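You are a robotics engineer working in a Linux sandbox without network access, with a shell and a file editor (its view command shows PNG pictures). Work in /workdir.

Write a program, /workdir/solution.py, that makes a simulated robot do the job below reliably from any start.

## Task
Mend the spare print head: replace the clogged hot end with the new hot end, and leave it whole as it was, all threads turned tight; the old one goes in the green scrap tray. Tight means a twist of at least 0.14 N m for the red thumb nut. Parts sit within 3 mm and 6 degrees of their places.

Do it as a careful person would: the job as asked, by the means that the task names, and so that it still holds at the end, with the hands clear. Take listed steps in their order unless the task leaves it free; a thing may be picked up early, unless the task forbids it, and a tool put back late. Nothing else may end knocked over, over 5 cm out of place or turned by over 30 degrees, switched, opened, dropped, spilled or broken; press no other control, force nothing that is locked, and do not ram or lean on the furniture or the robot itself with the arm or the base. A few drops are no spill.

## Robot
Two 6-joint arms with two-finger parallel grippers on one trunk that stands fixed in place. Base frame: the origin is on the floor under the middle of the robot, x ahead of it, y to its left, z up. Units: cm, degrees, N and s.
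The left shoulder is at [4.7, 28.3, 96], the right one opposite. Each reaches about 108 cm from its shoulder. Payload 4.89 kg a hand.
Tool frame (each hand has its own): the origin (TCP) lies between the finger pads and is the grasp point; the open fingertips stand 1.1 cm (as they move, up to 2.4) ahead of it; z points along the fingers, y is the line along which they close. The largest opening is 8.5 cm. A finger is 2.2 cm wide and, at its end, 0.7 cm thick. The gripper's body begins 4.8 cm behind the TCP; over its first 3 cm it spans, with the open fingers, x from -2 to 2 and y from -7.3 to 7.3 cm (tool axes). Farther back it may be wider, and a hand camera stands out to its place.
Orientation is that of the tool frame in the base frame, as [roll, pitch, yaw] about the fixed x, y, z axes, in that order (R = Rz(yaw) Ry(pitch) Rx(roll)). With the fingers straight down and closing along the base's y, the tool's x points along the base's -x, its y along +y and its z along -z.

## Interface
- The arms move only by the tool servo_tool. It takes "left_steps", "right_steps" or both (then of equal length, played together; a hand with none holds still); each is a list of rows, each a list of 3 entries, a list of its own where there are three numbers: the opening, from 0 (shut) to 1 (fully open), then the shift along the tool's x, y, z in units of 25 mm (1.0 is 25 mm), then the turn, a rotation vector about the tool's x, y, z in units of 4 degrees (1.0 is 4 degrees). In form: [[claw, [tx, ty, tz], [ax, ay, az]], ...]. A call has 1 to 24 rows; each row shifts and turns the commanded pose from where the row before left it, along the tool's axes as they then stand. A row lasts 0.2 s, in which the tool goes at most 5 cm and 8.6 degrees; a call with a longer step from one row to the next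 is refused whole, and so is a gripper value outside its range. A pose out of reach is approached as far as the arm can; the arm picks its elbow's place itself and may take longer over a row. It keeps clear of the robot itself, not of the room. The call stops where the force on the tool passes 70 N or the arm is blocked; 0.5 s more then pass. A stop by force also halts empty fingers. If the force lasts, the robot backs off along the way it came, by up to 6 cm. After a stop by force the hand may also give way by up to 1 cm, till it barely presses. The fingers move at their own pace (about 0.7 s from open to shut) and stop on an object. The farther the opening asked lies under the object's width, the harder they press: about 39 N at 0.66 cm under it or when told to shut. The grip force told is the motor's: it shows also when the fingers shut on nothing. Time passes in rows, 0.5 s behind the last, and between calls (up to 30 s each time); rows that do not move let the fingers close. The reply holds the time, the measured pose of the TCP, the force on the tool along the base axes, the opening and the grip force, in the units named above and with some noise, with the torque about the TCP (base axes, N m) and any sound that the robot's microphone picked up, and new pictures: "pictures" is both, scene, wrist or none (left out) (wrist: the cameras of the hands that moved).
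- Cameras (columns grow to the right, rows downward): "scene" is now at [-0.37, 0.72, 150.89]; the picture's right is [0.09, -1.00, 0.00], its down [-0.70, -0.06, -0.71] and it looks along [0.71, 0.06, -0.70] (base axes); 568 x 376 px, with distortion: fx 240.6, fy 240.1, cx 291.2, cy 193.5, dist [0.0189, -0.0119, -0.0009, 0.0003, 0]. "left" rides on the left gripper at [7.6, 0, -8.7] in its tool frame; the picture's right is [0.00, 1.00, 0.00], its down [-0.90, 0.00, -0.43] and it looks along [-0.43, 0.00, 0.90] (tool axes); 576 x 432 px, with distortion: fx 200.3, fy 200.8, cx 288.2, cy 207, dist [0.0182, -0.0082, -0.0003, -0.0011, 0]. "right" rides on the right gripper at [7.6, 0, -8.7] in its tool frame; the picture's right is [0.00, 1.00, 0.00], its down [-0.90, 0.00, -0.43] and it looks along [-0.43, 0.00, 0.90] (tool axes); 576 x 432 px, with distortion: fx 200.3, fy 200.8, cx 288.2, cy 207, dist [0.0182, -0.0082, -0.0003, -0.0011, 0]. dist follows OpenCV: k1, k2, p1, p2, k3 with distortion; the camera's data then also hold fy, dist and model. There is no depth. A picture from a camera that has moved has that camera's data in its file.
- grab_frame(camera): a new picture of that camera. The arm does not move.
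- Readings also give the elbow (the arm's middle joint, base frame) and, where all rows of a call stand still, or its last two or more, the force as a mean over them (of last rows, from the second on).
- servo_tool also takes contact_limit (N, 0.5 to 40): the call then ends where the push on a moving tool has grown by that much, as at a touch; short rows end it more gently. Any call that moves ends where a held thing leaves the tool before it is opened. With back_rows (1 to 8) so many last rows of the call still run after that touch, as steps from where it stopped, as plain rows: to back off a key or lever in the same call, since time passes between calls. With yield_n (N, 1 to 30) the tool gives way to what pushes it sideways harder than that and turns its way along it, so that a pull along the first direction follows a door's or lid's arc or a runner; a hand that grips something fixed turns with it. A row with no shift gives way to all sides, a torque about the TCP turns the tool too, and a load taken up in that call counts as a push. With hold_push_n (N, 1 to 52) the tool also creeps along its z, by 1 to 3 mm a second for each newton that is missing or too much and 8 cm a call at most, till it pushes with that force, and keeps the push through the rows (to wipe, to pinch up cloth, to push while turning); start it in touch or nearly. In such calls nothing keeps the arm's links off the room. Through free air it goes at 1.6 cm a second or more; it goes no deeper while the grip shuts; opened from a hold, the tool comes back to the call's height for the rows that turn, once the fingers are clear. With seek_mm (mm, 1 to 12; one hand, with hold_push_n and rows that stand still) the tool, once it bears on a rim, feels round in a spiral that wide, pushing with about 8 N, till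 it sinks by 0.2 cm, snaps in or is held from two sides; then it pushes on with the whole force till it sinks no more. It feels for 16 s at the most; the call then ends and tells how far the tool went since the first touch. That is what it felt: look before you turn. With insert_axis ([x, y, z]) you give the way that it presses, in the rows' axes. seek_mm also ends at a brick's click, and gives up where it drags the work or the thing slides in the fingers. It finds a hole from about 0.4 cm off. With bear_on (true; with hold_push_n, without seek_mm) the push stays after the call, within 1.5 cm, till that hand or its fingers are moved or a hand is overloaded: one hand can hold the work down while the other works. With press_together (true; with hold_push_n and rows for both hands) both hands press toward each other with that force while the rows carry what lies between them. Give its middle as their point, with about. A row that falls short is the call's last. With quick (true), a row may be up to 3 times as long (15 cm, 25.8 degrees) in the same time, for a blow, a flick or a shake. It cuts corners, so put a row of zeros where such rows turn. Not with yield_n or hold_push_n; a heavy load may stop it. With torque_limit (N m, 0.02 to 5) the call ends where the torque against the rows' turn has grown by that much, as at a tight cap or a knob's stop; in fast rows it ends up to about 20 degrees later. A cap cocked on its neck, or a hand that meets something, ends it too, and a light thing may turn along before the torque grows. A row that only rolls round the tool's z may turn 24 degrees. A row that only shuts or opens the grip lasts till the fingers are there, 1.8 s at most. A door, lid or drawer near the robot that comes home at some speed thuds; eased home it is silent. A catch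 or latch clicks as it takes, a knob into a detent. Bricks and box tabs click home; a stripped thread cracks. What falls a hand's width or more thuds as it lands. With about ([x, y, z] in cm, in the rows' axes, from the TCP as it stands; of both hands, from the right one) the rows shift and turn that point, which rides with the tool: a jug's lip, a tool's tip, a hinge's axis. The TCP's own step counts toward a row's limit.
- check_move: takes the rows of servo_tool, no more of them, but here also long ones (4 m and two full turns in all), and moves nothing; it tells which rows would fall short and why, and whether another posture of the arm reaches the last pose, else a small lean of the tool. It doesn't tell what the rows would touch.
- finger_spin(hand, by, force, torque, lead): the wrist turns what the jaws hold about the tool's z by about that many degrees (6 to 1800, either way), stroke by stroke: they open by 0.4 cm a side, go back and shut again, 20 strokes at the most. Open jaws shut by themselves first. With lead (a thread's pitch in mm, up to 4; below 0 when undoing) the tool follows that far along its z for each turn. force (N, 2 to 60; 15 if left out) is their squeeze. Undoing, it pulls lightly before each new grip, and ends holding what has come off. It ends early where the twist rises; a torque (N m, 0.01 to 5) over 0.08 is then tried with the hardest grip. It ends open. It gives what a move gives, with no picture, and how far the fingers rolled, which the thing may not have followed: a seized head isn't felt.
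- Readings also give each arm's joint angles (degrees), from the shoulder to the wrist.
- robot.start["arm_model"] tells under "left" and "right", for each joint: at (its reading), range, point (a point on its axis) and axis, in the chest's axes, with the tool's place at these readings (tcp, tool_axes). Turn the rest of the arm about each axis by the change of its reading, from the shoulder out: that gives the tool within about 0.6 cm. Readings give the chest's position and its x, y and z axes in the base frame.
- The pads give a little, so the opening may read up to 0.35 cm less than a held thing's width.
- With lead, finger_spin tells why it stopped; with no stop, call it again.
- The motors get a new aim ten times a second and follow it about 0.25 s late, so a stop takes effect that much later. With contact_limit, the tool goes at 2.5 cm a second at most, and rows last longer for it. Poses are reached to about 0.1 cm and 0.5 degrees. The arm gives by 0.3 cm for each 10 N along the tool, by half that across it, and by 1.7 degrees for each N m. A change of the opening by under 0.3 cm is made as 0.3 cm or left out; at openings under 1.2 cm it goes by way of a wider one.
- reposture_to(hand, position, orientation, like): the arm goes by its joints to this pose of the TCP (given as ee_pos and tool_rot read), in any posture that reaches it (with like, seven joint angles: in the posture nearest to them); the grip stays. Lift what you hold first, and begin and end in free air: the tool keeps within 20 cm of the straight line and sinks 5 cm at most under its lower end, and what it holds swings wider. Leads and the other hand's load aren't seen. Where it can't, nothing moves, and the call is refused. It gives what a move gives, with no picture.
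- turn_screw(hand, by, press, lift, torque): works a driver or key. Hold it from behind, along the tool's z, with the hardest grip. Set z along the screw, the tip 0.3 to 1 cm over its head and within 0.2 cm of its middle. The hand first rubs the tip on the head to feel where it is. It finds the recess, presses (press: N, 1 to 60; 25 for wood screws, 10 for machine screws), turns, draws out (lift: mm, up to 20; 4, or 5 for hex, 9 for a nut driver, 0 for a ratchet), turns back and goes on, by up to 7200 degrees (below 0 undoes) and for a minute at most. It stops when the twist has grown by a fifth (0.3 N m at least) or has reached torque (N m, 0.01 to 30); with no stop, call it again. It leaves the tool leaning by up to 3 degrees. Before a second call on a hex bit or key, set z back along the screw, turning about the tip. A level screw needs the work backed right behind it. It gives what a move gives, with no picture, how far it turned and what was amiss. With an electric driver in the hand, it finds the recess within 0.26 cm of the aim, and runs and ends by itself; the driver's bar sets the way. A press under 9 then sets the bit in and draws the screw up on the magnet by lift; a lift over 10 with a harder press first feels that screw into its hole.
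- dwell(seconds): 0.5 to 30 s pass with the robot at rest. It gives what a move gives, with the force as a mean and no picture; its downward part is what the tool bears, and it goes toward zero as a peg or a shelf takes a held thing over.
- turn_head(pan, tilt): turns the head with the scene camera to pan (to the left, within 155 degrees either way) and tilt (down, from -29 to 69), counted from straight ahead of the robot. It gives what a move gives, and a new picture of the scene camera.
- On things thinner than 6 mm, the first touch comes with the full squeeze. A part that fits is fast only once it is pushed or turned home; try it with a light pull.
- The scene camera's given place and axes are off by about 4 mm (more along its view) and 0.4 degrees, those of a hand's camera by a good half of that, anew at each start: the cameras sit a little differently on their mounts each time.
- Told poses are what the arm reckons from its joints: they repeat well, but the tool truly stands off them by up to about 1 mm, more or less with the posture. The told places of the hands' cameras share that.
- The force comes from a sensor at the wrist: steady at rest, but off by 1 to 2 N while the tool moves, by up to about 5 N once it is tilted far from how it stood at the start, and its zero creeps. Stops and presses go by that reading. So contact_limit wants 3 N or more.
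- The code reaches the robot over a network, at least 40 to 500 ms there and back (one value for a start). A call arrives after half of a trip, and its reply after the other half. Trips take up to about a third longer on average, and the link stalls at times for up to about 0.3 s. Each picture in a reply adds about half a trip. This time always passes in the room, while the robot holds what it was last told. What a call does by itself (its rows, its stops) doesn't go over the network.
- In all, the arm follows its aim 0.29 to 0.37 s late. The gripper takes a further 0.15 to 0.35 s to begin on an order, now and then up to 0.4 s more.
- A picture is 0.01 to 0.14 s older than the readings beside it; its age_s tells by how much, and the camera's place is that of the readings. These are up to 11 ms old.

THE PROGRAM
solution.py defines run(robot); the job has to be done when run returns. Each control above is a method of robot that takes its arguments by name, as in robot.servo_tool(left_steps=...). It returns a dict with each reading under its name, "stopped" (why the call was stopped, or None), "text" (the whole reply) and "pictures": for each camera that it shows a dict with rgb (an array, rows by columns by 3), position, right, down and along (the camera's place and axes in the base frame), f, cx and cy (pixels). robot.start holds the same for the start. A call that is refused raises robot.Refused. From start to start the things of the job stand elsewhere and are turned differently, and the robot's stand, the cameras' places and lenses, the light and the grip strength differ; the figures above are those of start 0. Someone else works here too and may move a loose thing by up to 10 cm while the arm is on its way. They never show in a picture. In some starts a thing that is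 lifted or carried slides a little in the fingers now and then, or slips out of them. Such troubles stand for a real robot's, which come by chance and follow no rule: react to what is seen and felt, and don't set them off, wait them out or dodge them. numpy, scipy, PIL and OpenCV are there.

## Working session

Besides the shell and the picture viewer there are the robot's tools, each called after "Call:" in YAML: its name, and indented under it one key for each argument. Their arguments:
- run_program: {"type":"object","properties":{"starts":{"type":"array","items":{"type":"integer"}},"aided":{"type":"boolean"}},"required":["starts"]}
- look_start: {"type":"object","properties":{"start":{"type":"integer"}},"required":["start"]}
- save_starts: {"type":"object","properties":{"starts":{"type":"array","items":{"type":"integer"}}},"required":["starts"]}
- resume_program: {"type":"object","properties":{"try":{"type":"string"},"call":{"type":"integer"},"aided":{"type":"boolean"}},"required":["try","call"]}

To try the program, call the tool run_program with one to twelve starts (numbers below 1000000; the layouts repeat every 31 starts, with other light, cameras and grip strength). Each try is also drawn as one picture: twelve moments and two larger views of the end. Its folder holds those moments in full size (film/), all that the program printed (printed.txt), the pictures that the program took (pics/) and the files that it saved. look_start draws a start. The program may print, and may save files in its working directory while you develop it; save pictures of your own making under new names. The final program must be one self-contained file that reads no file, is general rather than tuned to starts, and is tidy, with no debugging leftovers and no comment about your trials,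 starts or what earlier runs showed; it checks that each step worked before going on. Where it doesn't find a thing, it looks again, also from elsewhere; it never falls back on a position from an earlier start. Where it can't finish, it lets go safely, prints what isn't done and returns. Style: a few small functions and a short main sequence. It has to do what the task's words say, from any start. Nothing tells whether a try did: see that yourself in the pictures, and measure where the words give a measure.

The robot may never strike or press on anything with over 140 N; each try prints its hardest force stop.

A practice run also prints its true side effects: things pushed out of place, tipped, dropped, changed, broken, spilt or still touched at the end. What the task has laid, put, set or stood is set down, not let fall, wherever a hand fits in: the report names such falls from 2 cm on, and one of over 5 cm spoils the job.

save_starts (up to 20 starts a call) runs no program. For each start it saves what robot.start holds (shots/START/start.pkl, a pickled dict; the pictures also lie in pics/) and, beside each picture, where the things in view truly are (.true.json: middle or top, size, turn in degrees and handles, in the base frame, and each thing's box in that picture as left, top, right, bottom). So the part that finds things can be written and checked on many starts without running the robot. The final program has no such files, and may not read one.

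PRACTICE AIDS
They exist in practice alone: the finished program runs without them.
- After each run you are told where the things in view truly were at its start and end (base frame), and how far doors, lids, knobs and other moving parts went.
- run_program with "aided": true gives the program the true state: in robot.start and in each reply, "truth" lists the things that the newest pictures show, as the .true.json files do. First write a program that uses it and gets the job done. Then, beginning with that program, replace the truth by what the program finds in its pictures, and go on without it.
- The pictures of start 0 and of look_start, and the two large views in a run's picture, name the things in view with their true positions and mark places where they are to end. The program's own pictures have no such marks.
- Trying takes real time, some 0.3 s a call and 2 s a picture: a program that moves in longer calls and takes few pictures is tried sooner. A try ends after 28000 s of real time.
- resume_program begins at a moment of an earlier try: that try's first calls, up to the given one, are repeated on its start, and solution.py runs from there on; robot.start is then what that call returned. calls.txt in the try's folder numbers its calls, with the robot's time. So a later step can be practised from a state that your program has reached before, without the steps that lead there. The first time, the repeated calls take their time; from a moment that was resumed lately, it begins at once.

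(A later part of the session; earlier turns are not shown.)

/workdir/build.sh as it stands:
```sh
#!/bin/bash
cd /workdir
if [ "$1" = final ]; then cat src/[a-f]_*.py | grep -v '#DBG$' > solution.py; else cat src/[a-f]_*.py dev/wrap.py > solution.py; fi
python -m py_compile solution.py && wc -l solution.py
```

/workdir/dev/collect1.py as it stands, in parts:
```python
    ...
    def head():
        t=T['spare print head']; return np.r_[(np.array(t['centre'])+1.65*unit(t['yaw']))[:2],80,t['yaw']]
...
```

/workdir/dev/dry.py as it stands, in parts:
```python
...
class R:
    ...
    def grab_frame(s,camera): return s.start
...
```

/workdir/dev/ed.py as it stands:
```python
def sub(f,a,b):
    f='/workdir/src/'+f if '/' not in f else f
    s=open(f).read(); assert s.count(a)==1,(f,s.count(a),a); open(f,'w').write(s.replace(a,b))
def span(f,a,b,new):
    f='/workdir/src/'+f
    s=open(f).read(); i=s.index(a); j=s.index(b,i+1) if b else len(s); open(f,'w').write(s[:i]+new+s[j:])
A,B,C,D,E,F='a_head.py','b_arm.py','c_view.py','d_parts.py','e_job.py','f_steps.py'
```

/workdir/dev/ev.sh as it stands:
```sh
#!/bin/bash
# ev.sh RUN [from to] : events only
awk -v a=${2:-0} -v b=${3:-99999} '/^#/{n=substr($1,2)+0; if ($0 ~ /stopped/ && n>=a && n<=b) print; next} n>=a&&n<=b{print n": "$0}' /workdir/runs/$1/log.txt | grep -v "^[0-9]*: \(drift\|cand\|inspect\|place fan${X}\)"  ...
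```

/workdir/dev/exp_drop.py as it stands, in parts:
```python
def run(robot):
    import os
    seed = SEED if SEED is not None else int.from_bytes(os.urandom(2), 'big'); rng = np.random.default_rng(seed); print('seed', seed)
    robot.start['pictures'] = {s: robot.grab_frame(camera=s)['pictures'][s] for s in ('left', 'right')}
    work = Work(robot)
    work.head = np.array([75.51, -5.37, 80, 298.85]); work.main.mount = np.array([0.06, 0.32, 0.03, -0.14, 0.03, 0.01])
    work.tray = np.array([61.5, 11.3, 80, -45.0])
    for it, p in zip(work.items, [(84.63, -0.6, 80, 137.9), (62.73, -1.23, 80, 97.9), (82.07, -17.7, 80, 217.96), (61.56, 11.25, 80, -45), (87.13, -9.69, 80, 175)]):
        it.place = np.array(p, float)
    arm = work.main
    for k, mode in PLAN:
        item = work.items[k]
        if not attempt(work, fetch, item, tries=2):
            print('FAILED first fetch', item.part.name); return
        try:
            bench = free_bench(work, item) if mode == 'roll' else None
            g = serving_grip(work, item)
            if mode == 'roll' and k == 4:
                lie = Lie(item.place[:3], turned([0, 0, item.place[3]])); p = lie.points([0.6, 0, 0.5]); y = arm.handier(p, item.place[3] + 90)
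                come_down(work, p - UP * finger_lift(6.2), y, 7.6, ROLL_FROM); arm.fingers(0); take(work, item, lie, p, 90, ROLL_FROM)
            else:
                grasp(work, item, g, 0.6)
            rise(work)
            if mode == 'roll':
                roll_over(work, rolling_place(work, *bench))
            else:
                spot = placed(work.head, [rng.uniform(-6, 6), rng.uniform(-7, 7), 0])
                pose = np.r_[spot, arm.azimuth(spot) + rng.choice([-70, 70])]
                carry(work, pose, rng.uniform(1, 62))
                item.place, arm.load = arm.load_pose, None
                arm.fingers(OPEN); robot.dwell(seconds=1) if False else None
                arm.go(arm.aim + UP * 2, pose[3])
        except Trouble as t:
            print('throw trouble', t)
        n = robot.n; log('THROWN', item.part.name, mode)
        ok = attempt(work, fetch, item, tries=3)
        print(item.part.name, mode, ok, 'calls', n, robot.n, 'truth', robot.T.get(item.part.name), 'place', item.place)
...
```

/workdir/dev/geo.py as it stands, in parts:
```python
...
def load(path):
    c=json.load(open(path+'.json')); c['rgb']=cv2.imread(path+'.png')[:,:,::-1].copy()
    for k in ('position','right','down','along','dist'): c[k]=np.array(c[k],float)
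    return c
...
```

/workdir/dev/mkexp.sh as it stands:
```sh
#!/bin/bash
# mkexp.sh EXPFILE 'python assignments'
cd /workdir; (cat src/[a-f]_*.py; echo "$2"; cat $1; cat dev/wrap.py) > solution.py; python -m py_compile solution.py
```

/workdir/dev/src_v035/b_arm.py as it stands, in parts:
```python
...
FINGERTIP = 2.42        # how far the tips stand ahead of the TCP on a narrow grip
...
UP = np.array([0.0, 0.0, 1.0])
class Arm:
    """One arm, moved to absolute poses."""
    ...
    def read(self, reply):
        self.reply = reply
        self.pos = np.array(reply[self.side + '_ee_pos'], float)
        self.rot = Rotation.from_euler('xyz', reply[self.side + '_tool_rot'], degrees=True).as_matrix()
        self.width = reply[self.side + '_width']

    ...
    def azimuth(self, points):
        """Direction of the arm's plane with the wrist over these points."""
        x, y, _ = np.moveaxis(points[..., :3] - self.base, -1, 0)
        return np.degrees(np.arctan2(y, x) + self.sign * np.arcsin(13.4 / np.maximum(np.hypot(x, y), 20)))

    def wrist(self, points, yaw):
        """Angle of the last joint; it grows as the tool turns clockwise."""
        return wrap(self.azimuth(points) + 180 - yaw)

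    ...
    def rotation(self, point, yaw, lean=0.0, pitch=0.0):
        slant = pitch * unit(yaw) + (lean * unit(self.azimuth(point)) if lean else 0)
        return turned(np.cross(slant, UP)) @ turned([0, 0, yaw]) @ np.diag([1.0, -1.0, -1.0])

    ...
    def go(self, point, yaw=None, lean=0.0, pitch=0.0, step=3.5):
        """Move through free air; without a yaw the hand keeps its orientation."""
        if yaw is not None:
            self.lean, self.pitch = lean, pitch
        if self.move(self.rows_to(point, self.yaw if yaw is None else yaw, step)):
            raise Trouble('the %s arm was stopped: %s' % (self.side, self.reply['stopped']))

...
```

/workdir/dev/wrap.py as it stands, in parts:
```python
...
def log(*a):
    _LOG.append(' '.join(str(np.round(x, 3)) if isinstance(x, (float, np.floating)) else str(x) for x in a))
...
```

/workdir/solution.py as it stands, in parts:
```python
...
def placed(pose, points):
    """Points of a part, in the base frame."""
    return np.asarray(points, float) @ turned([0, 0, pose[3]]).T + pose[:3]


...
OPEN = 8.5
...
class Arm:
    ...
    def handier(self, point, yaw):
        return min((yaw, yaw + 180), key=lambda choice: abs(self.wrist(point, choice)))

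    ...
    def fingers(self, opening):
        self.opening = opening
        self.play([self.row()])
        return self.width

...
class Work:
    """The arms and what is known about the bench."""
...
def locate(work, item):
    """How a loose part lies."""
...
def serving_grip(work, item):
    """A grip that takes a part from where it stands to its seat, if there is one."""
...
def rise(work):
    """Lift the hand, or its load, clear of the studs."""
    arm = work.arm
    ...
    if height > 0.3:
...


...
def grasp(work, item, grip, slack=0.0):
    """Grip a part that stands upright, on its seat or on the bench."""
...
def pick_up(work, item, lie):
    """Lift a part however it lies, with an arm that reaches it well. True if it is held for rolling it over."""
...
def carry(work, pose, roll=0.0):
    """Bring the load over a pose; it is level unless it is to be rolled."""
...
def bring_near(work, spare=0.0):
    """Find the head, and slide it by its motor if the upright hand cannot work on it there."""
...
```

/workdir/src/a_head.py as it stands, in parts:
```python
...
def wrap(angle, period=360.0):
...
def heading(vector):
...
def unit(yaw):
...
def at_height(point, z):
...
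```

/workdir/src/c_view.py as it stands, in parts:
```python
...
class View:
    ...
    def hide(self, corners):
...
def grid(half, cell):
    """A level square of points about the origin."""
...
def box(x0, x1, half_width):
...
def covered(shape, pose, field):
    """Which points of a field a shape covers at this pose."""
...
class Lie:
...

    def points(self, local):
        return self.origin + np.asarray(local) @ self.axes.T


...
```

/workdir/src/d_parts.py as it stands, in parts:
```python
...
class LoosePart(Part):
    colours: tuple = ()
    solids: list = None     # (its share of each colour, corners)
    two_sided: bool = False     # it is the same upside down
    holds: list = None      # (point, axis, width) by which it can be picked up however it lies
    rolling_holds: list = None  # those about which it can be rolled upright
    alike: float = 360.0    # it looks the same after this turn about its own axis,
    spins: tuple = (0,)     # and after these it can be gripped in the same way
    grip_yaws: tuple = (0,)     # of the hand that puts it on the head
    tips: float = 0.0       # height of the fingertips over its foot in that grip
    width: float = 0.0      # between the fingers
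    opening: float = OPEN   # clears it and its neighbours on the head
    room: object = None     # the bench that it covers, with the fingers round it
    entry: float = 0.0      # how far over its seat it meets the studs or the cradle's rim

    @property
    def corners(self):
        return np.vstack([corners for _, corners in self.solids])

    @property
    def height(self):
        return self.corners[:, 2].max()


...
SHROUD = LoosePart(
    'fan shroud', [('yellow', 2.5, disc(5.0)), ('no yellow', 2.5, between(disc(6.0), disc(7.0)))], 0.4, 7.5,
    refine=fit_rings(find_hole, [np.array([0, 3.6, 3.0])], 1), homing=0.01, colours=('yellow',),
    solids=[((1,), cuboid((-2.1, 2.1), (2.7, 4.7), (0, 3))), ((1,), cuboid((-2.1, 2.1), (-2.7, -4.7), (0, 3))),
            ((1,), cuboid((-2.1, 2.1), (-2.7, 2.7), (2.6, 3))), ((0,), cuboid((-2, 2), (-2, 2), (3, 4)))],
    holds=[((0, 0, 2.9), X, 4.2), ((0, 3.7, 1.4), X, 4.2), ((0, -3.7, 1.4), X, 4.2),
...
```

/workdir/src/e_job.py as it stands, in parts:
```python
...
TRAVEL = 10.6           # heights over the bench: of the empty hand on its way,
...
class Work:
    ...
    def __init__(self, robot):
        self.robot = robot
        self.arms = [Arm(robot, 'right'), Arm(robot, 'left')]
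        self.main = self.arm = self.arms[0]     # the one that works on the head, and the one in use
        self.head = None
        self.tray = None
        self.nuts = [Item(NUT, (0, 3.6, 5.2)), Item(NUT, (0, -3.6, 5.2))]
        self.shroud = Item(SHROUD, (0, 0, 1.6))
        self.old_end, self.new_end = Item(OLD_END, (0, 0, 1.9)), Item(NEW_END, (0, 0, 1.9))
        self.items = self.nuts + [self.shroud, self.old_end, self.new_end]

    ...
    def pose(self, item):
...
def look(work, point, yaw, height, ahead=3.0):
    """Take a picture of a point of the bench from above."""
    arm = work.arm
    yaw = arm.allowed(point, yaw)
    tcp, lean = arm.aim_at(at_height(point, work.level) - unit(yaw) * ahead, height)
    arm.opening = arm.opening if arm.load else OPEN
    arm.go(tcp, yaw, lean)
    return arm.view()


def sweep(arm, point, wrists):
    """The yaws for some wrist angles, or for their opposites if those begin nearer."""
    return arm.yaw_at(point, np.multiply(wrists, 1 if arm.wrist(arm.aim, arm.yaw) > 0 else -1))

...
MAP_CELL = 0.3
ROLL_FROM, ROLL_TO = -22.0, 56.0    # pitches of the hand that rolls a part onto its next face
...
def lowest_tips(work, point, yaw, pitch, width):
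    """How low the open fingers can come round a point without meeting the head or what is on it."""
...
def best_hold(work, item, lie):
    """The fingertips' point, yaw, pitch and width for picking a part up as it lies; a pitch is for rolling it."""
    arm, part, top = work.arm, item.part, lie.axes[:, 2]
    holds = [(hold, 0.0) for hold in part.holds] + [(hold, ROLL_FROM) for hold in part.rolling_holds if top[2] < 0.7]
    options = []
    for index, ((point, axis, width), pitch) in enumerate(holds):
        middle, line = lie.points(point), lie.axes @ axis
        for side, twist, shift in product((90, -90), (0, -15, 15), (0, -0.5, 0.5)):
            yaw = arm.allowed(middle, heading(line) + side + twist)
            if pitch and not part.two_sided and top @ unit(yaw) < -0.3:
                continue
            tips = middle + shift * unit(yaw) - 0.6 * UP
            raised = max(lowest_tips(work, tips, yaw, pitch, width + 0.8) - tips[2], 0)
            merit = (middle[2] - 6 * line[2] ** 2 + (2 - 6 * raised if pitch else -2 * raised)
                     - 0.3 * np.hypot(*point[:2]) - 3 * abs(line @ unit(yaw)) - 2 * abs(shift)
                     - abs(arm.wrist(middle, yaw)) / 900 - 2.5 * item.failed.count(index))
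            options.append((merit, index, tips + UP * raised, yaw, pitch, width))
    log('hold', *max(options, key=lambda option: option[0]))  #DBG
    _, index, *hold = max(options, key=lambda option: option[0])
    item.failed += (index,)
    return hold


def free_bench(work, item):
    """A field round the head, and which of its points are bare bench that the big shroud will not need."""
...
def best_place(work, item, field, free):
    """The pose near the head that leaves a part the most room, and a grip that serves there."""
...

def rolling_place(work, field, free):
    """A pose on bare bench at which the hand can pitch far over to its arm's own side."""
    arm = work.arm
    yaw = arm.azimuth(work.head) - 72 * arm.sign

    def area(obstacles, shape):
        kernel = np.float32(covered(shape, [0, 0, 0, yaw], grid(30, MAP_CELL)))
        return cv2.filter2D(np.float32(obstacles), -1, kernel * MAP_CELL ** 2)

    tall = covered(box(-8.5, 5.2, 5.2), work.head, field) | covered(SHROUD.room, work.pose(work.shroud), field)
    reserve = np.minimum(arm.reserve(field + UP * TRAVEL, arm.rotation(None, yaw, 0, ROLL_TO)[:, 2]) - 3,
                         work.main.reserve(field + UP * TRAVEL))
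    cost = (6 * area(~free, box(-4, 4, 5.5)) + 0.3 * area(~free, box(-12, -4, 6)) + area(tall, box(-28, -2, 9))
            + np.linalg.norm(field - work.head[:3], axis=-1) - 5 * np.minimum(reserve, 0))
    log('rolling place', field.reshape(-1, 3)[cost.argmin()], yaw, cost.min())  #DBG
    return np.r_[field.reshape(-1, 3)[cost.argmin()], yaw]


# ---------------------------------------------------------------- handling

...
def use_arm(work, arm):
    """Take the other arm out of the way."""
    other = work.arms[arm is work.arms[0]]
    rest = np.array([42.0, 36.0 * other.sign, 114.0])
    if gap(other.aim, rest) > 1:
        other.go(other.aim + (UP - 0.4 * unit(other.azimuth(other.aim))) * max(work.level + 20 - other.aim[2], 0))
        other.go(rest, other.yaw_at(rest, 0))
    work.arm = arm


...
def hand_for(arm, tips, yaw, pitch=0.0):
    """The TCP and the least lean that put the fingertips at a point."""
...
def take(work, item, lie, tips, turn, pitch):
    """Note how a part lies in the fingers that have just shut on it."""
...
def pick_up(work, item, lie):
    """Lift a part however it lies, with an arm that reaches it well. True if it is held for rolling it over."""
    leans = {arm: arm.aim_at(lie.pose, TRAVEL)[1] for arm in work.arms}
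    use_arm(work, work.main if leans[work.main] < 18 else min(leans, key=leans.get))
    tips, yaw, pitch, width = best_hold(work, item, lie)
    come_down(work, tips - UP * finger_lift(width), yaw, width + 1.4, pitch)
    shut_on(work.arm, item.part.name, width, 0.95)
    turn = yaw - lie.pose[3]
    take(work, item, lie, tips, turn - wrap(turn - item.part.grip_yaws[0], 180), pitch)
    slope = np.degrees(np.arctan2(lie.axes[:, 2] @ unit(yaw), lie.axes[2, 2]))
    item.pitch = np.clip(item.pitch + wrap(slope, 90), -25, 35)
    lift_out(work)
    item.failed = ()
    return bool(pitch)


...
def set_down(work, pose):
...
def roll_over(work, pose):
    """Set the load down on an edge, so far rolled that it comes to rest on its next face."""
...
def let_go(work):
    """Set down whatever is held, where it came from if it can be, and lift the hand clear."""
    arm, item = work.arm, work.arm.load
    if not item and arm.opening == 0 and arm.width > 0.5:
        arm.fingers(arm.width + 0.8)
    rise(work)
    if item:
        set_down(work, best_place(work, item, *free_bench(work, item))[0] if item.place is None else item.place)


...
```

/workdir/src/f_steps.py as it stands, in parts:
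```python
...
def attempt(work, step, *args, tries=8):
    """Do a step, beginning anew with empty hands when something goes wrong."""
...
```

```bash
cd /workdir && cp -r src dev/src_v038 && python - <<'E'
exec(open('dev/ed.py').read())
sub(E,"""        self.arms = [Arm(robot, 'right'), Arm(robot, 'left')]
        self.main = self.arm = self.arms[0]     # the one that works on the head, and the one in use
""","""        self.arms = self.right, self.left = Arm(robot, 'right'), Arm(robot, 'left')
        self.main = self.arm = self.right       # the one that works on the head, and the one in use
""")
sub(E,"""    arm.go(tcp, yaw, lean)
    return arm.view()
""","""    arm.go(tcp, yaw, lean)
    view = arm.view()
    if arm.load:
        corners = arm.load.held.points(arm.load.part.corners)
        view.hide(arm.pos + (1.3 * corners - 0.3 * corners.mean(0)) @ arm.rot.T)
    return view
""")
sub(E,"""    holds = [(hold, 0.0) for hold in part.holds] + [(hold, ROLL_FROM) for hold in part.rolling_holds if top[2] < 0.7]
""","""    holds = [(hold, 0.0) for hold in part.holds]
    holds += [(hold, ROLL_FROM) for hold in part.rolling_holds if lie.toppled and arm is work.right]
""")
sub(E,"""            merit = (middle[2] - 6 * line[2] ** 2 + (2 - 6 * raised if pitch else -2 * raised)
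""","""            lack = max(-arm.reserve(tips + UP * TRAVEL, arm.rotation(None, yaw, 0, pitch)[:, 2]), 0)
            merit = (middle[2] - 6 * line[2] ** 2 + (2 - 6 * raised if pitch else -2 * raised) - lack / 15
""")
span(E,"def rolling_place(","# ---------------------------------------------------------------- handling",'''def open_place(work, field, free):
    """A roomy pose on the bench, at which the right hand can also pitch far over toward the bench's open side."""
    arm = work.right
    yaw = arm.azimuth(work.head) + 72

    def area(obstacles, shape):
        kernel = np.float32(covered(shape, [0, 0, 0, yaw], grid(30, MAP_CELL)))
        return cv2.filter2D(np.float32(obstacles), -1, kernel * MAP_CELL ** 2)

    tall = covered(box(-8.5, 5.2, 5.2), work.head, field) | covered(SHROUD.room, work.pose(work.shroud), field)
    above = field + UP * TRAVEL
    reserve = np.min([arm.reserve(above, arm.rotation(None, yaw, 0, ROLL_TO)[:, 2]) - 3,
                      arm.reserve(above) + 4, work.main.reserve(above)], 0)
    cost = (6 * area(~free, box(-4, 4, 5.5)) + 0.3 * area(~free, box(-12, -4, 6)) + area(tall, box(-28, -2, 9))
            + np.linalg.norm(field - work.head[:3], axis=-1) - 5 * np.minimum(reserve, 0))
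    log('open place', field.reshape(-1, 3)[cost.argmin()], yaw, cost.min(), reserve.ravel()[cost.argmin()])  #DBG
    return np.r_[field.reshape(-1, 3)[cost.argmin()], yaw]


''')
sub(E,"other = work.arms[arm is work.arms[0]]","other = work.left if arm is work.right else work.right")
sub(E,"""    use_arm(work, work.main if leans[work.main] < 18 else min(leans, key=leans.get))
""","""    wanted = work.right if lie.toppled and item.part.rolling_holds else work.main
    use_arm(work, wanted if leans[wanted] < 18 else min(leans, key=leans.get))
""")
sub(E,"best_place(work, item, *free_bench(work, item))[0] if item.place is None","open_place(work, *free_bench(work, item)) if item.place is None")
sub(F,"""            roll_over(work, rolling_place(work, *bench))
        else:
            set_down(work, best_place(work, item, *bench)[0])
""","""            roll_over(work, open_place(work, *bench))
        else:
            set_down(work, open_place(work, *bench) if lie.toppled else best_place(work, item, *bench)[0])
""")
sub(C,"""    def points(self, local):
        return self.origin""","""    @property
    def toppled(self):
        return self.axes[2, 2] < 0.7

    def points(self, local):
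        return self.origin""")
E
sed -i 's/rolling_place/open_place/' dev/exp_drop.py; ./build.sh; W=200 dev/ev.sh 038_start30 170 186 | tail -8;  grep -n "^#1[89][0-9] " runs/038_start30/log.txt | cut -c1-110 | head -8; grep -m3 "follow\|inspect print" runs/038_start30/log.txt | cut -c1-100;  awk '/^#150 /,/^#186 /' runs/038_start30/log.txt | grep "inspect print" | tail -1
```

```text
1429 solution.py
179: TRUTH nuts [((83.6, 6.6, 87.2), -165.0, 0), ((72.6, 7.3, 81.1), -79.0, 0)]
180: TRUTH nuts [((83.6, 6.7, 88.3), -165.0, 0), ((72.6, 7.3, 81.1), -79.0, 0)]
181: TRUTH nuts [((85.6, -3.5, 88.2), -80.0, 0), ((72.6, 7.3, 81.1), -79.0, 0)]
182: TRUTH nuts [((85.6, -3.5, 81.9), -80.0, 0), ((72.6, 7.3, 81.1), -79.0, 0)]
#183 t392.8 l n17 cl3.5} [85.43, -3.29, 83.07] [179.9, 6.1, 136.8] j6 -22.4 w 2.12 F [0.1, 0.2, 1.2] Mz 0.02 STOP
183: TRUTH nuts [((85.6, -3.5, 81.1), -80.0, 0), ((72.6, 7.3, 81.1), -79.0, 0)]
183: lower True 0.138
185: STEP take_off fan shroud
368:#180 t383.0 l n1  [83.81, 6.89, 90.22] [179.8, 6.1, 51.1] j6 -115.3 w 2.12 F [-0.4, 0.8, -0.4] Mz 0.04  ai
370:#181 t386.1 l n11  [85.43, -3.33, 90.2] [179.9, 6.1, 136.9] j6 -22.3 w 2.12 F [0.0, -0.1, 0.2] Mz 0.05  ai
372:#182 t389.7 l n14 {'contact_limit': 3.5} [85.44, -3.32, 83.81] [179.9, 6.1, 136.8] j6 -22.4 w 2.12 F [0.3,
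374:#183 t392.8 l n17 {'contact_limit': 3.5} [85.43, -3.29, 83.07] [179.9, 6.1, 136.8] j6 -22.4 w 2.12 F [0.1,
377:#184 t394.2 l n1  [85.43, -3.29, 83.07] [179.9, 6.1, 136.8] j6 -22.4 w 3.45 F [0.3, 0.2, 0.4] Mz 0.02  aim
378:#185 t395.8 l n4  [85.48, -3.3, 90.56] [-179.8, 5.7, 136.9] j6 -22.4 w 3.45 F [0.1, -0.2, -0.4] Mz 0.0  ai
380:#186 t399.4 l n13  [83.56, 11.43, 91.57] [179.9, 0.2, -38.6] j6 153.7 w 8.51 F [0.3, -0.1, 0.0] Mz 0.01  a
381:#187 pic left
inspect print head None [0.64, 0.8, 0.3, 0.98]
inspect print head [ 85.54   9.53  80.   316.98] [0.99, 0.99, 0.98, 0.99]
inspect print head [ 85.57   9.55  80.   316.99] [0.99, 0.99, 0.99, 0.99]
inspect print head [ 85.89   9.48  79.99 321.36] [0.98, 0.99, 0.97, 0.99]
```

```bash
cd /workdir && python - <<'E'
s=open('dev/exp_drop.py').read()
i=s.index("    work.head = np.array([75.51"); j=s.index("    for k, mode in PLAN")
s=s[:i]+'''    work.main = work.arm = work.left
    work.head = np.array([85.89, 9.48, 80, 321.36]); work.main.mount = np.array([0.01, -0.33, 0.44, -0.36, -0.11, -0.05])
    work.tray = np.array([68.6, 18.4, 80, -45.0])
    for k, p in ((0, (72.6, 7.3, 80, -79)), (1, (85.6, -3.5, 80, -80)), (4, (76.4, 25.9, 80, 137))):
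        work.items[k].place = np.array(p, float)
    arm = work.main
    print('take off', attempt(work, take_off, work.shroud, tries=3), robot.n, robot.T.get('fan shroud'))
'''+s[j:]
s=s.replace("rng.choice([-70, 70])","rng.choice([70, 70])").replace("rng.uniform(1, 62)","rng.uniform(1, 50)")
open('dev/exp_drop30.py','w').write(s)
E
dev/mkexp.sh dev/exp_drop30.py "SEED=None; PLAN=[(2,'drop'),(1,'drop'),(4,'drop'),(0,'drop')]"
```

```text
(no output)
```

Call:
resume_program:
  try: "runs/038_start30"
  call: 185
  aided: true

```text
start 30: the program ran to its end; ended at 806 s after 206 calls; force stops 0; side effects: none; picture: runs/039_start30/film.png
truly, at the start (base frame, cm): spare print head middle [84.3, 10.6, 83.0], turned -43.0 degrees; new hot end middle [84.9, -3.3, 81.1], turned 158.0 degrees; fan shroud middle [85.5, 9.5, 83.6], turned -43.0 degrees; red thumb nut middle [83.1, 6.9, 85.7], turned -43.0 degrees; red thumb nut middle [88.0, 12.1, 85.7], turned -43.0 degrees; clogged hot end middle [86.0, 9.1, 83.0], turned -43.0 degrees; green scrap tray top [68.6, 18.4, 80.4], turned -45.0 degrees; cross screwdriver middle [70.0, 53.0, 92.5], turned 39.0 degrees; red spare gear middle [77.8, 33.2, 80.7], turned -5.0 degrees; green scrap tray middle [68.6, 18.4, 81.1], turned -45.0 degrees; blue spare gear middle [84.1, 31.8, 80.7], turned -25.0 degrees; yellow filament offcut middle [85.0, 36.9, 80.1], turned -37.0 degrees; yellow spare gear middle [84.9, 25.5, 80.7], turned -45.0 degrees; wiping cloth middle [52.6, 69.3, 91.3], its own corners [[35.5, 69.5, 91.3], [51.6, 52.7, 91.4], [68.8, 68.9, 91.3], [52.7, 85.7, 91.3]], 100% lying open; dryer heat dial middle [95.9, 28.7, 84.2], turned to 0.0 degrees (shut 0.0, open 240.0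); printed case lid middle [93.0, 19.4, 80.8], turned -41.0 degrees
truly, at the end (base frame, cm): spare print head middle [84.5, 10.5, 83.0], turned -38.0 degrees; new hot end middle [76.4, 25.9, 81.1], turned 137.0 degrees; fan shroud middle [75.9, 1.2, 82.0], turned 125.0 degrees; red thumb nut middle [102.3, -8.7, 81.1], turned 124.0 degrees; red thumb nut middle [72.6, 7.3, 81.1], turned -79.0 degrees; clogged hot end middle [86.2, 9.1, 83.0], turned -38.0 degrees; green scrap tray top [68.6, 18.4, 80.4], turned -45.0 degrees; hex key middle [111.0, -2.1, 80.2], turned 130.0 degrees; pliers middle [111.0, 7.5, 80.8], turned -37.0 degrees; steel parts dish middle [124.1, -7.4, 82.1], turned -45.0 degrees; half printed block middle [103.6, 16.6, 80.6], turned -17.0 degrees; black filament offcut middle [124.3, -18.5, 80.1], turned 125.0 degrees; white calibration cube middle [108.2, 17.7, 81.0], turned -37.0 degrees; printed case lid middle [93.0, 19.4, 80.8], turned -41.0 degrees; green calibration cube middle [111.7, 20.6, 81.0], turned -12.0 degrees; dryer start button middle [101.0, 24.6, 84.5], slid to -0.0 (shut 0.0, open 0.2)
truly, parts that move: dryer heat dial turns from 0 (shut) to 240 (open) degrees: 0 at the start, 0 to 0 on the way, 0 at the end; dryer start button slides from 0 (shut) to 2 (open) mm: -0 at the start, -0 to -0 on the way, -0 at the end
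seed 48211
take off: the fan shroud slipped out of the fingers
take off: the fan shroud slipped out of the fingers
take off True 130 ((75.6, 2.2, 82.0), 128.0, 0)
throw trouble the fan shroud slipped out of the fingers
fan shroud drop True calls 142 151 truth ((75.9, 1.2, 82.0), 125.0, 0) place [ 76.13   1.21  80.   125.2 ]
fetch: the fingers did not shut on the thumb nut
fetch: the fingers did not shut on the thumb nut
FAILED first fetch thumb nut
calls 206 time 806.1 cpu 15
```

```bash
cd /workdir && W=190 dev/ev.sh 039_start30 | grep -v "STOP$" | awk '/ T fan/{k=$0; c++; if (c%3) next} {print}' | cut -c1-170 | head -120
```

```text
: TRUTH given True [{'name': 'spare print head', 'centre': [84.5, 10.5, 83.0], 'size': [13.7, 10.4,
: TRUTH spare print head ((84.5, 10.5, 83.0), -38.0, 0)
: TRUTH new hot end ((76.4, 25.9, 81.1), 137.0, 0)
: TRUTH green scrap tray ((68.6, 18.4, 81.1), -45.0, 0)
: TRUTH nuts [((85.6, -3.5, 81.1), -80.0, 0), ((72.6, 7.3, 81.1), -79.0, 0)]
2: STEP take_off fan shroud
19: T fan shroud ((85.9, 9.5, 89.3), -38.0, 0)
20: T clogged hot end ((86.2, 9.1, 83.0), -38.0, 0)
20: TRUTH nuts [((85.8, -4.1, 81.1), -78.0, 0), ((72.6, 7.3, 81.1), -79.0, 0)]
20: TROUBLE the fan shroud slipped out of the fingers
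20: STEP take_off fan shroud
21: TRUTH nuts [((85.9, -4.2, 81.1), -77.0, 0), ((72.6, 7.3, 81.1), -79.0, 0)]
28: fit fan shroud [0.92] [82.44 -1.86 81.94] up [ 0.28 -0.01 -0.96] [ 816.15 1381.19 43.8 585.34]
38: hold 85.123 7 [85.6 -1.2 84.23] 264.365 -22.0 2.0
41: T fan shroud ((81.9, -1.9, 83.2), -96.0, 177)
41: TRUTH nuts [((85.8, -4.2, 81.1), -79.0, 0), ((72.6, 7.3, 81.1), -79.0, 0)]
43: TRUTH nuts [((93.6, -8.7, 81.1), 30.0, 91), ((72.6, 7.3, 81.1), -79.0, 0)]
43: open place [94.93 -0.14 80. ] 96.669 53.19 -7.79
44: T fan shroud ((83.9, -2.8, 82.0), -86.0, 180)
44: TRUTH nuts [((102.2, -8.5, 81.1), 124.0, 90), ((72.6, 7.3, 81.1), -79.0, 0)]
44: TROUBLE the fan shroud slipped out of the fingers
44: STEP take_off fan shroud
45: TRUTH nuts [((102.3, -8.7, 81.1), 124.0, 90), ((72.6, 7.3, 81.1), -79.0, 0)]
54: fit fan shroud [0.91] [84.12 -2.8 81.46] up [ 0. -0.02 -1. ] [ 795.63 1403.25 39.35 570.37]
64: hold 84.121 9 [87.88 -3.52 82.76] 273.896 -22.0 2.0
69: T fan shroud ((84.1, -2.9, 89.3), -85.0, 179)
69: open place [96.13 1.66 80. ] 96.669 57.612 -8.123
72: T fan shroud ((96.1, 1.7, 82.9), 132.0, 100)
72: lower True 0.052
87: fit fan shroud [0.84] [96.16 1.81 81.98] up [0.03 1. 0.01] [ 392.77 1433.94 696.44 48.03]
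89: hold 83.113 8 [92.41 0.3 82.51] 88.066 -22.0 2.0
93: T fan shroud ((96.3, 1.5, 84.2), -173.0, 88)
94: open place [96.13 1.66 80. ] 96.669 57.612 -8.123
96: T fan shroud ((95.9, 1.9, 83.9), -87.0, 17)
97: lower True -0.131
99: T fan shroud ((96.1, 1.5, 82.0), -88.0, 0)
112: fit fan shroud [0.85] [96.38 1.53 82.3 ] up [0.01 0.01 1. ] [ 42.76 1635.09 703.39 278.68]
112: hold 82.34 0 [96.39 1.53 82.36] 182.071 0.0 4.2
117: T fan shroud ((96.2, 1.5, 89.5), -88.0, 0)
120: T fan shroud ((75.7, 2.2, 82.2), 128.0, 6)
120: lower True 0.29
130: fit fan shroud [0.86] [75.78 2.24 82.38] up [-0.02 0.01 1. ] [ 34.88 1776.87 686.74 245.22]
130: STEP fetch fan shroud
138: fit fan shroud [0.85] [75.8 2.25 82.35] up [-0.01 0.01 1. ] [ 36.92 1776.48 673.46 262.31]
142: T fan shroud ((75.9, 1.2, 82.0), 125.0, 0)
142: THROWN fan shroud drop
142: STEP fetch fan shroud
151: fit fan shroud [0.86] [76.1 1.2 82.38] up [-0.01 -0. 1. ] [ 34.67 1773.93 697.24 238.76]
151: STEP fetch thumb nut
163: fit thumb nut [0.91] [102.46 -8.85 81.06] up [0.8 0.6 0.03] [268.79 23.92 213.66 24.17]
173: hold 81.339 7 [102.83 -8.57 80.52] 36.461 -22.0 2.2
178: TROUBLE the fingers did not shut on the thumb nut
178: STEP fetch thumb nut
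191: fit thumb nut [0.91] [102.46 -8.85 81.05] up [0.8 0.59 0.03] [255.49 24.26 222.36 24.62]
201: hold 81.15 12 [102.84 -8.57 80.53] 36.026 -22.0 2.2
206: TROUBLE the fingers did not shut on the thumb nut
```

```bash
cd /workdir && python - <<'E'
exec(open('dev/ed.py').read())
span(E,"            if pitch and not part.two_sided and top @ unit(yaw) < -0.3:","            options.append((merit, index","""            tips = middle + shift * unit(yaw) - 0.6 * UP
            _, lean = hand_for(arm, at_height(tips, work.level + TRAVEL - FINGERTIP), yaw, pitch)
            if pitch and (lean > 25 or not part.two_sided and top @ unit(yaw) < -0.3):
                continue
            raised = max(lowest_tips(work, tips, yaw, pitch, width + 0.8) - tips[2], 0)
            merit = (middle[2] - 6 * line[2] ** 2 + (2 - 6 * raised if pitch else -2 * raised)
                     - 0.3 * np.hypot(*point[:2]) - 3 * abs(line @ unit(yaw)) - 2 * abs(shift)
                     - abs(arm.wrist(middle, yaw)) / 900 - lean / 30 - 2.5 * item.failed.count(index))
""")
sub(E,"arm.reserve(above) + 4, work","3 * (arm.reserve(above) + 7), work")
sub(E,"""    take(work, item, lie, tips, turn - wrap(turn - item.part.grip_yaws[0], 180), pitch)
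""","""    turn = yaw - heading(lie.axes[:, 2]) if lie.toppled else turn - wrap(turn - item.part.grip_yaws[0], 180)
    take(work, item, lie, tips, turn, pitch)
""")
E
sed -n '/^def best_hold/,/^def free_bench/p' src/e_job.py; dev/mkexp.sh dev/exp_drop30.py "SEED=None; PLAN=[(1,'drop'),(4,'drop'),(0,'drop')]"
```

```text
def best_hold(work, item, lie):
    """The fingertips' point, yaw, pitch and width for picking a part up as it lies; a pitch is for rolling it."""
    arm, part, top = work.arm, item.part, lie.axes[:, 2]
    holds = [(hold, 0.0) for hold in part.holds]
    holds += [(hold, ROLL_FROM) for hold in part.rolling_holds if lie.toppled and arm is work.right]
    options = []
    for index, ((point, axis, width), pitch) in enumerate(holds):
        middle, line = lie.points(point), lie.axes @ axis
        for side, twist, shift in product((90, -90), (0, -15, 15), (0, -0.5, 0.5)):
            yaw = arm.allowed(middle, heading(line) + side + twist)
            tips = middle + shift * unit(yaw) - 0.6 * UP
            _, lean = hand_for(arm, at_height(tips, work.level + TRAVEL - FINGERTIP), yaw, pitch)
            if pitch and (lean > 25 or not part.two_sided and top @ unit(yaw) < -0.3):
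                continue
            raised = max(lowest_tips(work, tips, yaw, pitch, width + 0.8) - tips[2], 0)
            merit = (middle[2] - 6 * line[2] ** 2 + (2 - 6 * raised if pitch else -2 * raised)
                     - 0.3 * np.hypot(*point[:2]) - 3 * abs(line @ unit(yaw)) - 2 * abs(shift)
                     - abs(arm.wrist(middle, yaw)) / 900 - lean / 30 - 2.5 * item.failed.count(index))
            options.append((merit, index, tips + UP * raised, yaw, pitch, width))
    log('hold', *max(options, key=lambda option: option[0]))  #DBG
    _, index, *hold = max(options, key=lambda option: option[0])
    item.failed += (index,)
    return hold


def free_bench(work, item):
```

Call:
resume_program:
  try: "runs/038_start30"
  call: 185
  aided: true

```text
start 30: the program ran to its end; ended at 912 s after 260 calls; force stops 0; side effects: none; picture: runs/040_start30/film.png
truly, at the start (base frame, cm): spare print head middle [84.3, 10.6, 83.0], turned -43.0 degrees; new hot end middle [84.9, -3.3, 81.1], turned 158.0 degrees; fan shroud middle [85.5, 9.5, 83.6], turned -43.0 degrees; red thumb nut middle [83.1, 6.9, 85.7], turned -43.0 degrees; red thumb nut middle [88.0, 12.1, 85.7], turned -43.0 degrees; clogged hot end middle [86.0, 9.1, 83.0], turned -43.0 degrees; green scrap tray top [68.6, 18.4, 80.4], turned -45.0 degrees; cross screwdriver middle [70.0, 53.0, 92.5], turned 39.0 degrees; red spare gear middle [77.8, 33.2, 80.7], turned -5.0 degrees; green scrap tray middle [68.6, 18.4, 81.1], turned -45.0 degrees; blue spare gear middle [84.1, 31.8, 80.7], turned -25.0 degrees; yellow filament offcut middle [85.0, 36.9, 80.1], turned -37.0 degrees; yellow spare gear middle [84.9, 25.5, 80.7], turned -45.0 degrees; wiping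 cloth middle [52.6, 69.3, 91.3], its own corners [[35.5, 69.5, 91.3], [51.6, 52.7, 91.4], [68.8, 68.9, 91.3], [52.7, 85.7, 91.3]], 100% lying open; dryer heat dial middle [95.9, 28.7, 84.2], turned to 0.0 degrees (shut 0.0, open 240.0); printed case lid middle [93.0, 19.4, 80.8], turned -41.0 degrees
truly, at the end (base frame, cm): spare print head middle [84.3, 10.5, 83.0], turned -37.0 degrees; new hot end middle [78.9, 24.0, 81.1], turned -64.0 degrees; fan shroud middle [78.1, 0.3, 82.0], turned 45.0 degrees; red thumb nut middle [89.3, -4.2, 81.1], turned 111.0 degrees; red thumb nut middle [86.1, 12.8, 82.8], turned -20.0 degrees; clogged hot end middle [86.1, 9.2, 83.0], turned -37.0 degrees; green scrap tray top [68.6, 18.4, 80.4], turned -45.0 degrees; printed case lid middle [93.0, 19.4, 80.8], turned -41.0 degrees; yellow spare gear middle [84.9, 25.5, 80.7], turned -45.0 degrees; half printed block middle [103.6, 16.6, 80.6], turned -17.0 degrees; green scrap tray middle [68.6, 18.4, 81.1], turned -45.0 degrees; dryer heat dial middle [95.9, 28.7, 84.2], turned to 0.0 degrees (shut 0.0, open 240.0); dryer start button middle [101.0, 24.6, 84.5], slid to -0.0 (shut 0.0, open 0.2); blue spare gear middle [84.1, 31.8, 80.7], turned -25.0 degrees; red spare gear middle [77.8, 33.2, 80.7], turned -5.0 degrees; white calibration cube middle [108.2, 17.7, 81.0], turned -37.0 degrees
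truly, parts that move: dryer heat dial turns from 0 (shut) to 240 (open) degrees: 0 at the start, 0 to 0 on the way, 0 at the end; dryer start button slides from 0 (shut) to 2 (open) mm: -0 at the start, -0 to -0 on the way, -0 at the end
seed 26371
take off True 24 ((78.2, 0.4, 82.0), 47.0, 0)
fetch: the fingers did not shut on the thumb nut
thumb nut drop True calls 39 131 truth None place [89.51 -4.22 80.   96.35]
new hot end drop True calls 146 180 truth ((78.9, 24.0, 81.1), -64.0, 0) place [ 78.8   24.45  80.   -63.84]
fetch: the fingers did not shut on the thumb nut
fetch: the fingers did not shut on the thumb nut
fetch: the fingers did not shut on the thumb nut
thumb nut drop False calls 195 260 truth None place [85.91 13.16 82.53 -7.32]
calls 260 time 912.2 cpu 20
```

```bash
cd /workdir && W=190 dev/ev.sh 040_start30 36 | grep -v "STOP$" | awk '/ T new/{k=$0; c++; if (c%3) next} {print}' | sed 's/TRUTH nuts//' | cut -c1-150 | head -120
```

```text
36:  [((85.7, -3.4, 88.4), -80.0, 0), ((72.6, 7.3, 81.1), -79.0, 0)]
37:  [((84.2, 4.6, 88.7), -137.0, 49), ((72.6, 7.3, 81.1), -79.0, 0)]
38: T fan shroud ((78.1, 0.3, 82.0), 45.0, 0)
38:  [((86.2, -2.1, 81.1), -59.0, 90), ((72.6, 7.3, 81.1), -79.0, 0)]
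39:  [((86.2, -2.2, 81.1), -59.0, 90), ((72.6, 7.3, 81.1), -79.0, 0)]
39: THROWN thumb nut drop
39: STEP fetch thumb nut
47: fit thumb nut [0.9] [86.25 -2.3 81.02] up [ 0.86 0.51 -0.04] [232.05 30.43 225.23 29. ]
57: hold 81.828 8 [86.65 -2.06 80.54] 29.844 -22.0 2.2
61:  [((86.3, -2.2, 81.1), -61.0, 90), ((72.6, 7.3, 81.1), -79.0, 0)]
62:  [((86.3, -2.2, 82.0), -60.0, 90), ((72.6, 7.3, 81.1), -79.0, 0)]
63:  [((86.2, -2.2, 88.4), -60.0, 90), ((72.6, 7.3, 81.1), -79.0, 0)]
63: open place [94.64 -0.71 80. ] 96.683 52.833 -7.777
64:  [((94.6, -0.6, 88.6), 40.0, 34), ((72.6, 7.3, 81.1), -79.0, 0)]
65:  [((94.6, -0.6, 82.2), 40.0, 34), ((72.6, 7.3, 81.1), -79.0, 0)]
66:  [((94.6, -0.6, 81.3), 40.0, 34), ((72.6, 7.3, 81.1), -79.0, 0)]
66: lower True 0.101
67:  [((94.3, 1.1, 81.1), 12.0, 90), ((72.6, 7.3, 81.1), -79.0, 0)]
81: fit thumb nut [0.89] [94.57 0.87 81.06] up [-0.17 0.98 -0.07] [226.95 36.14 218.58 36.17]
83: hold 81.665 10 [94.49 1.33 80.6 ] 114.686 -22.0 2.2
86:  [((96.0, 0.1, 81.1), 21.0, 90), ((72.6, 7.3, 81.1), -79.0, 0)]
86: TROUBLE the fingers did not shut on the thumb nut
86: STEP fetch thumb nut
87:  [((95.9, 0.0, 81.1), 21.0, 90), ((72.6, 7.3, 81.1), -79.0, 0)]
98: fit thumb nut [0.89] [96.18 -0.18 81.07] up [-0.33 0.94 -0.11] [241.08 35.46 226.87 34.72]
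108: hold 82.316 7 [96.02 0.26 80.62] 109.502 -22.0 2.2
111:  [((96.2, 0.1, 81.1), 15.0, 90), ((72.6, 7.3, 81.1), -79.0, 0)]
112:  [((96.2, 0.1, 81.9), 15.0, 90), ((72.6, 7.3, 81.1), -79.0, 0)]
113:  [((96.1, 0.1, 88.4), 15.0, 90), ((72.6, 7.3, 81.1), -79.0, 0)]
113: open place [89.54 -4.31 80. ] 96.683 44.122 -4.941
114:  [((89.4, -4.0, 88.5), 112.0, 14), ((72.6, 7.3, 81.1), -79.0, 0)]
115:  [((89.4, -4.0, 82.3), 112.0, 14), ((72.6, 7.3, 81.1), -79.0, 0)]
116:  [((89.4, -3.9, 81.2), 112.0, 14), ((72.6, 7.3, 81.1), -79.0, 0)]
116: lower True -0.009
117:  [((89.3, -4.2, 81.1), 111.0, 0), ((72.6, 7.3, 81.1), -79.0, 0)]
131: fit thumb nut [0.82] [89.52 -4.21 80.88] up [0.01 0.02 1. ] [ 56.21 195.46 74.08 196.99]
131: STEP fetch new hot end
139: fit new hot end [0.89 0.8 ] [76.2 26.27 81.3 ] up [-0.03 -0.02 1. ] [21.05 26.14 21.25 45.81]
144: T new hot end ((87.4, 2.1, 89.5), 52.0, 42)
146: THROWN new hot end drop
146: STEP fetch new hot end
154: fit new hot end [0.86 0.72] [93.48 -2.9 81.4 ] up [-0.03 0.21 0.98] [19.17 21.54 19.25 30.05]
162: hold 80.369 0 [94.6 -2.76 80.73] 187.017 0.0 2.4
166: T new hot end ((93.7, -2.9, 82.1), -174.0, 10)
167: place new hot end 12.961 [ 78.44 24.79 80. 296.8 ] (0, 0)
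169: T new hot end ((78.9, 24.0, 82.3), -64.0, 1)
170: lower True -0.159
180: fit new hot end [0.88 0.8 ] [79.32 23.5 81.25] up [-0.01 -0.06 -1. ] [17.44 23.72 17.35 46.14]
180: STEP fetch thumb nut
188: fit thumb nut [0.82] [72.73 7.26 80.88] up [0.03 0.02 1. ] [ 54.65 186.98 76.91 188.26]
191:  [((89.3, -4.2, 81.1), 111.0, 0), ((72.6, 7.2, 81.1), -79.0, 0)]
192:  [((89.3, -4.2, 81.1), 111.0, 0), ((72.6, 7.2, 88.5), -79.0, 0)]
193:  [((89.3, -4.2, 81.1), 111.0, 0), ((84.9, 13.4, 88.5), -31.0, 19)]
194:  [((89.3, -4.2, 81.1), 111.0, 0), ((86.3, 12.9, 82.8), -25.0, 52)]
195: THROWN thumb nut drop
195: STEP fetch thumb nut
203: fit thumb nut [0.79] [86.36 13.04 82.75] up [ 0.43 -0.52 0.73] [174.12 237.94 269.36 239.93]
211: hold 79.24 3 [86.56 12.79 84.35] 137.426 0.0 2.2
214:  [((89.3, -4.2, 81.1), 111.0, 0), ((86.2, 12.9, 82.8), -21.0, 53)]
214: TROUBLE the fingers did not shut on the thumb nut
214: STEP fetch thumb nut
215:  [((89.3, -4.2, 81.1), 111.0, 0), ((86.3, 12.8, 82.8), -20.0, 58)]
223: fit thumb nut [0.83] [86.44 12.92 82.91] up [ 0.45 -0.7 0.55] [366.24 142.3 341.19 242.23]
233: hold 77.965 2 [86.65 12.59 84.35] 129.844 0.0 2.2
236: T spare print head ((84.2, 10.1, 83.0), -40.0, 0)
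236: T clogged hot end ((85.9, 8.7, 83.0), -40.0, 0)
236:  [((89.3, -4.2, 81.1), 111.0, 0), ((86.1, 12.4, 82.8), -25.0, 59)]
236: TROUBLE the fingers did not shut on the thumb nut
236: STEP fetch thumb nut
237: T spare print head ((84.2, 10.1, 83.0), -41.0, 0)
237: T clogged hot end ((85.9, 8.6, 83.0), -41.0, 0)
237:  [((89.3, -4.2, 81.1), 111.0, 0), ((86.1, 12.3, 82.8), -25.0, 60)]
247: fit thumb nut [0.81] [86.29 12.45 82.99] up [ 0.4 -0.77 0.5 ] [401.13 174.86 370.96 219.44]
257: hold 77.322 6 [86.36 12.32 84.35] 207.771 0.0 2.2
260: T spare print head ((84.3, 10.5, 83.0), -37.0, 0)
260: T clogged hot end ((86.1, 9.2, 83.0), -37.0, 0)
260:  [((89.3, -4.2, 81.1), 111.0, 0), ((86.1, 12.8, 82.8), -20.0, 62)]
260: TROUBLE the fingers did not shut on the thumb nut
```

```bash
cd /workdir && cat > dev/mkdrop.py <<'E'
"""mkdrop.py RUN 'PLAN' : state just before the shroud comes off"""
import re, sys, glob
import numpy as np
run, plan = sys.argv[1], sys.argv[2]
T, nuts, n = {}, [], 0
for l in open('/workdir/runs/%s/log.txt' % run):
    if l.startswith('STEP take_off fan shroud'): break
    m = re.match(r'#(\d+) (?:t\S+ ([lr]))?', l)
    if m:
        n = int(m[1]); side = m[2] or side
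    if l.startswith('calibrate'): mount = [float(v) for v in l.split('[')[1].split(']')[0].split()][:6]
    if l.startswith('inspect print head ['): head = [float(v) for v in l.split('[')[1].split(']')[0].split()]
    m = re.match(r'\s+TRUTH (new hot end|green scrap tray) .*?(\(\([^()]*\), [^()]*\))$', l.rstrip())
    if m: T[m[1]] = eval(m[2])
    if 'TRUTH nuts' in l:
        v = eval(l.split('nuts')[1]); nuts = v if len(v) == 2 else nuts
P = lambda v: (v[0][0], v[0][1], 80.0, v[1])
code = 'STATE = %r\nPLAN = %s\n' % (dict(side=side, mount=mount, head=head, tray=P(T['green scrap tray']), places={0: P(nuts[0]), 1: P(nuts[1]), 4: P(T['new hot end'])}), plan)
src = ''.join(open(f).read() for f in sorted(glob.glob('/workdir/src/[a-f]_*.py')))
open('/workdir/solution.py', 'w').write(src + code + open('/workdir/dev/exp_drop2.py').read() + open('/workdir/dev/wrap.py').read())
print('call', n, code)
E
cat > dev/exp_drop2.py <<'E'
def run(robot):
    import os
    seed = int.from_bytes(os.urandom(2), 'big'); rng = np.random.default_rng(seed)
    robot.start['pictures'] = {s: robot.grab_frame(camera=s)['pictures'][s] for s in ('left', 'right')}
    work = Work(robot)
    arm = work.main = work.arm = work.left if STATE['side'] == 'l' else work.right
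    work.head = np.array(STATE['head']); arm.mount = np.array(STATE['mount']); work.tray = np.array(STATE['tray'])
    for k, p in STATE['places'].items():
        work.items[k].place = np.array(p, float)
    for k, mode in PLAN:
        item = work.items[k]
        if mode != 'drop':
            print(mode, attempt(work, globals()[mode], item, tries=4), robot.n); continue
        if item.place is not None and k != 3 and not attempt(work, fetch, item, tries=2):
            print('FAILED first fetch', item.part.name); return
        try:
            if item.place is None:
                bring_near(work)
                grasp(work, item, (arm.handier(work.head, work.head[3] + item.part.grip_yaws[0]) - work.head[3], 0))
            elif k == 3:
                pick_up(work, item, locate(work, item))
            else:
                grasp(work, item, serving_grip(work, item), 0.6)
            rise(work)
            spot = placed(work.head, [rng.uniform(-5, 5), rng.uniform(-6, 6), 0])
            if k == 3: spot = spot + rng.uniform(0, 1) * (work.tray[:3] - spot)
            pose = np.r_[spot, arm.azimuth(spot) + rng.choice([-70, 70])]
            carry(work, pose, rng.uniform(1, 25))
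            item.place, arm.load = arm.load_pose, None
            arm.fingers(OPEN)
            arm.go(arm.aim + UP * 2, pose[3])
        except Trouble as t:
            print('throw trouble', t)
        n = robot.n; log('THROWN', item.part.name, mode)
        ok = attempt(work, scrap if k == 3 else fetch, item, tries=5)
        print(item.part.name, mode, ok, 'calls', n, robot.n, 'place', item.place)
        if not ok: return
E
python dev/mkdrop.py 038_start24 "[(0,'drop'),(1,'drop'),(0,'drop'),(1,'drop'),(0,'drop'),(1,'drop'),(2,'drop'),(3,'drop'),(3,'drop'),(3,'drop')]"
```

```text
call 157 STATE = {'side': 'r', 'mount': [-0.2, 0.02, 0.51, -0.16, 0.26, 0.16], 'head': [78.13, -1.27, 79.92, -20.96], 'tray': (61.5, 11.3, 80.0, -45.0), 'places': {0: (78.4, -11.5, 80.0, 61.0), 1: (72.5, -10.9, 80.0, 14.0), 4: (79.9, -18.0, 80.0, 151.0)}}
PLAN = [(0,'drop'),(1,'drop'),(0,'drop'),(1,'drop'),(0,'drop'),(1,'drop'),(2,'drop'),(3,'drop'),(3,'drop'),(3,'drop')]
```

Call:
resume_program:
  try: "runs/038_start24"
  call: 157
  aided: true

```text
start 24: the program ran to its end; ended at 587 s after 120 calls; force stops 0; side effects: pliers is still touched; picture: runs/041_start24/film.png
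truly, at the start (base frame, cm): spare print head middle [76.5, -0.8, 83.0], turned -23.0 degrees; new hot end middle [79.9, -18.0, 81.1], turned 151.0 degrees; fan shroud middle [78.1, -1.5, 83.6], turned -23.0 degrees; red thumb nut middle [76.7, -4.8, 85.7], turned -23.0 degrees; red thumb nut middle [79.5, 1.9, 85.7], turned -23.0 degrees; clogged hot end middle [78.6, -1.7, 83.0], turned -23.0 degrees; green scrap tray top [61.5, 11.3, 80.4], turned -45.0 degrees; cross screwdriver middle [62.9, 46.0, 92.5], turned 39.0 degrees; green scrap tray middle [61.5, 11.3, 81.1], turned -45.0 degrees; red spare gear middle [70.7, 26.2, 80.7], turned -5.0 degrees; blue spare gear middle [77.1, 24.7, 80.7], turned -25.0 degrees; yellow spare gear middle [77.8, 18.4, 80.7], turned -45.0 degrees; yellow filament offcut middle [77.9, 29.9, 80.1], turned -37.0 degrees
truly, at the end (base frame, cm): spare print head middle [76.5, -0.7, 83.0], turned -21.0 degrees; new hot end middle [79.9, -18.0, 81.1], turned 151.0 degrees; fan shroud middle [78.1, -1.3, 83.6], turned -21.0 degrees; red thumb nut middle [92.7, -16.8, 81.1], turned 105.0 degrees; red thumb nut middle [72.5, -10.9, 81.1], turned 14.0 degrees; clogged hot end middle [78.7, -1.6, 83.0], turned -21.0 degrees; green scrap tray top [61.5, 11.3, 80.4], turned -45.0 degrees; pliers middle [104.5, 1.2, 80.8], turned -28.0 degrees; half printed block middle [96.7, 9.9, 80.6], turned -8.0 degrees; white calibration cube middle [101.1, 10.6, 81.0], turned -37.0 degrees; hex key middle [103.9, -9.2, 80.2], turned 130.0 degrees; printed case lid middle [85.9, 12.4, 80.8], turned -41.0 degrees; dryer start button middle [93.9, 17.6, 84.5], slid to -0.0 (shut 0.0, open 0.2); dryer heat dial middle [88.8, 21.7, 84.2], turned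 to 0.0 degrees (shut 0.0, open 240.0); green filament spool middle [118.8, 8.5, 83.1], turned -25.0 degrees; yellow spare gear middle [77.8, 18.4, 80.7], turned -45.0 degrees
truly, parts that move: dryer heat dial turns from 0 (shut) to 240 (open) degrees: 0 at the start, 0 to 0 on the way, 0 at the end; dryer start button slides from 0 (shut) to 2 (open) mm: -0 at the start, -0 to -0 on the way, -0 at the end
fetch: the fingers did not shut on the thumb nut
fetch: the left arm was stopped: stopped in row 3 (left hand): the held thing left the tool; the commanded pose is now the measured one
fetch: the fingers met something on their way down
fetch: the fingers did not shut on the thumb nut
fetch: the fingers did not shut on the thumb nut
thumb nut drop False calls 17 120 place [97.44  3.43 81.06 31.21]
calls 120 time 586.4 cpu 10
```

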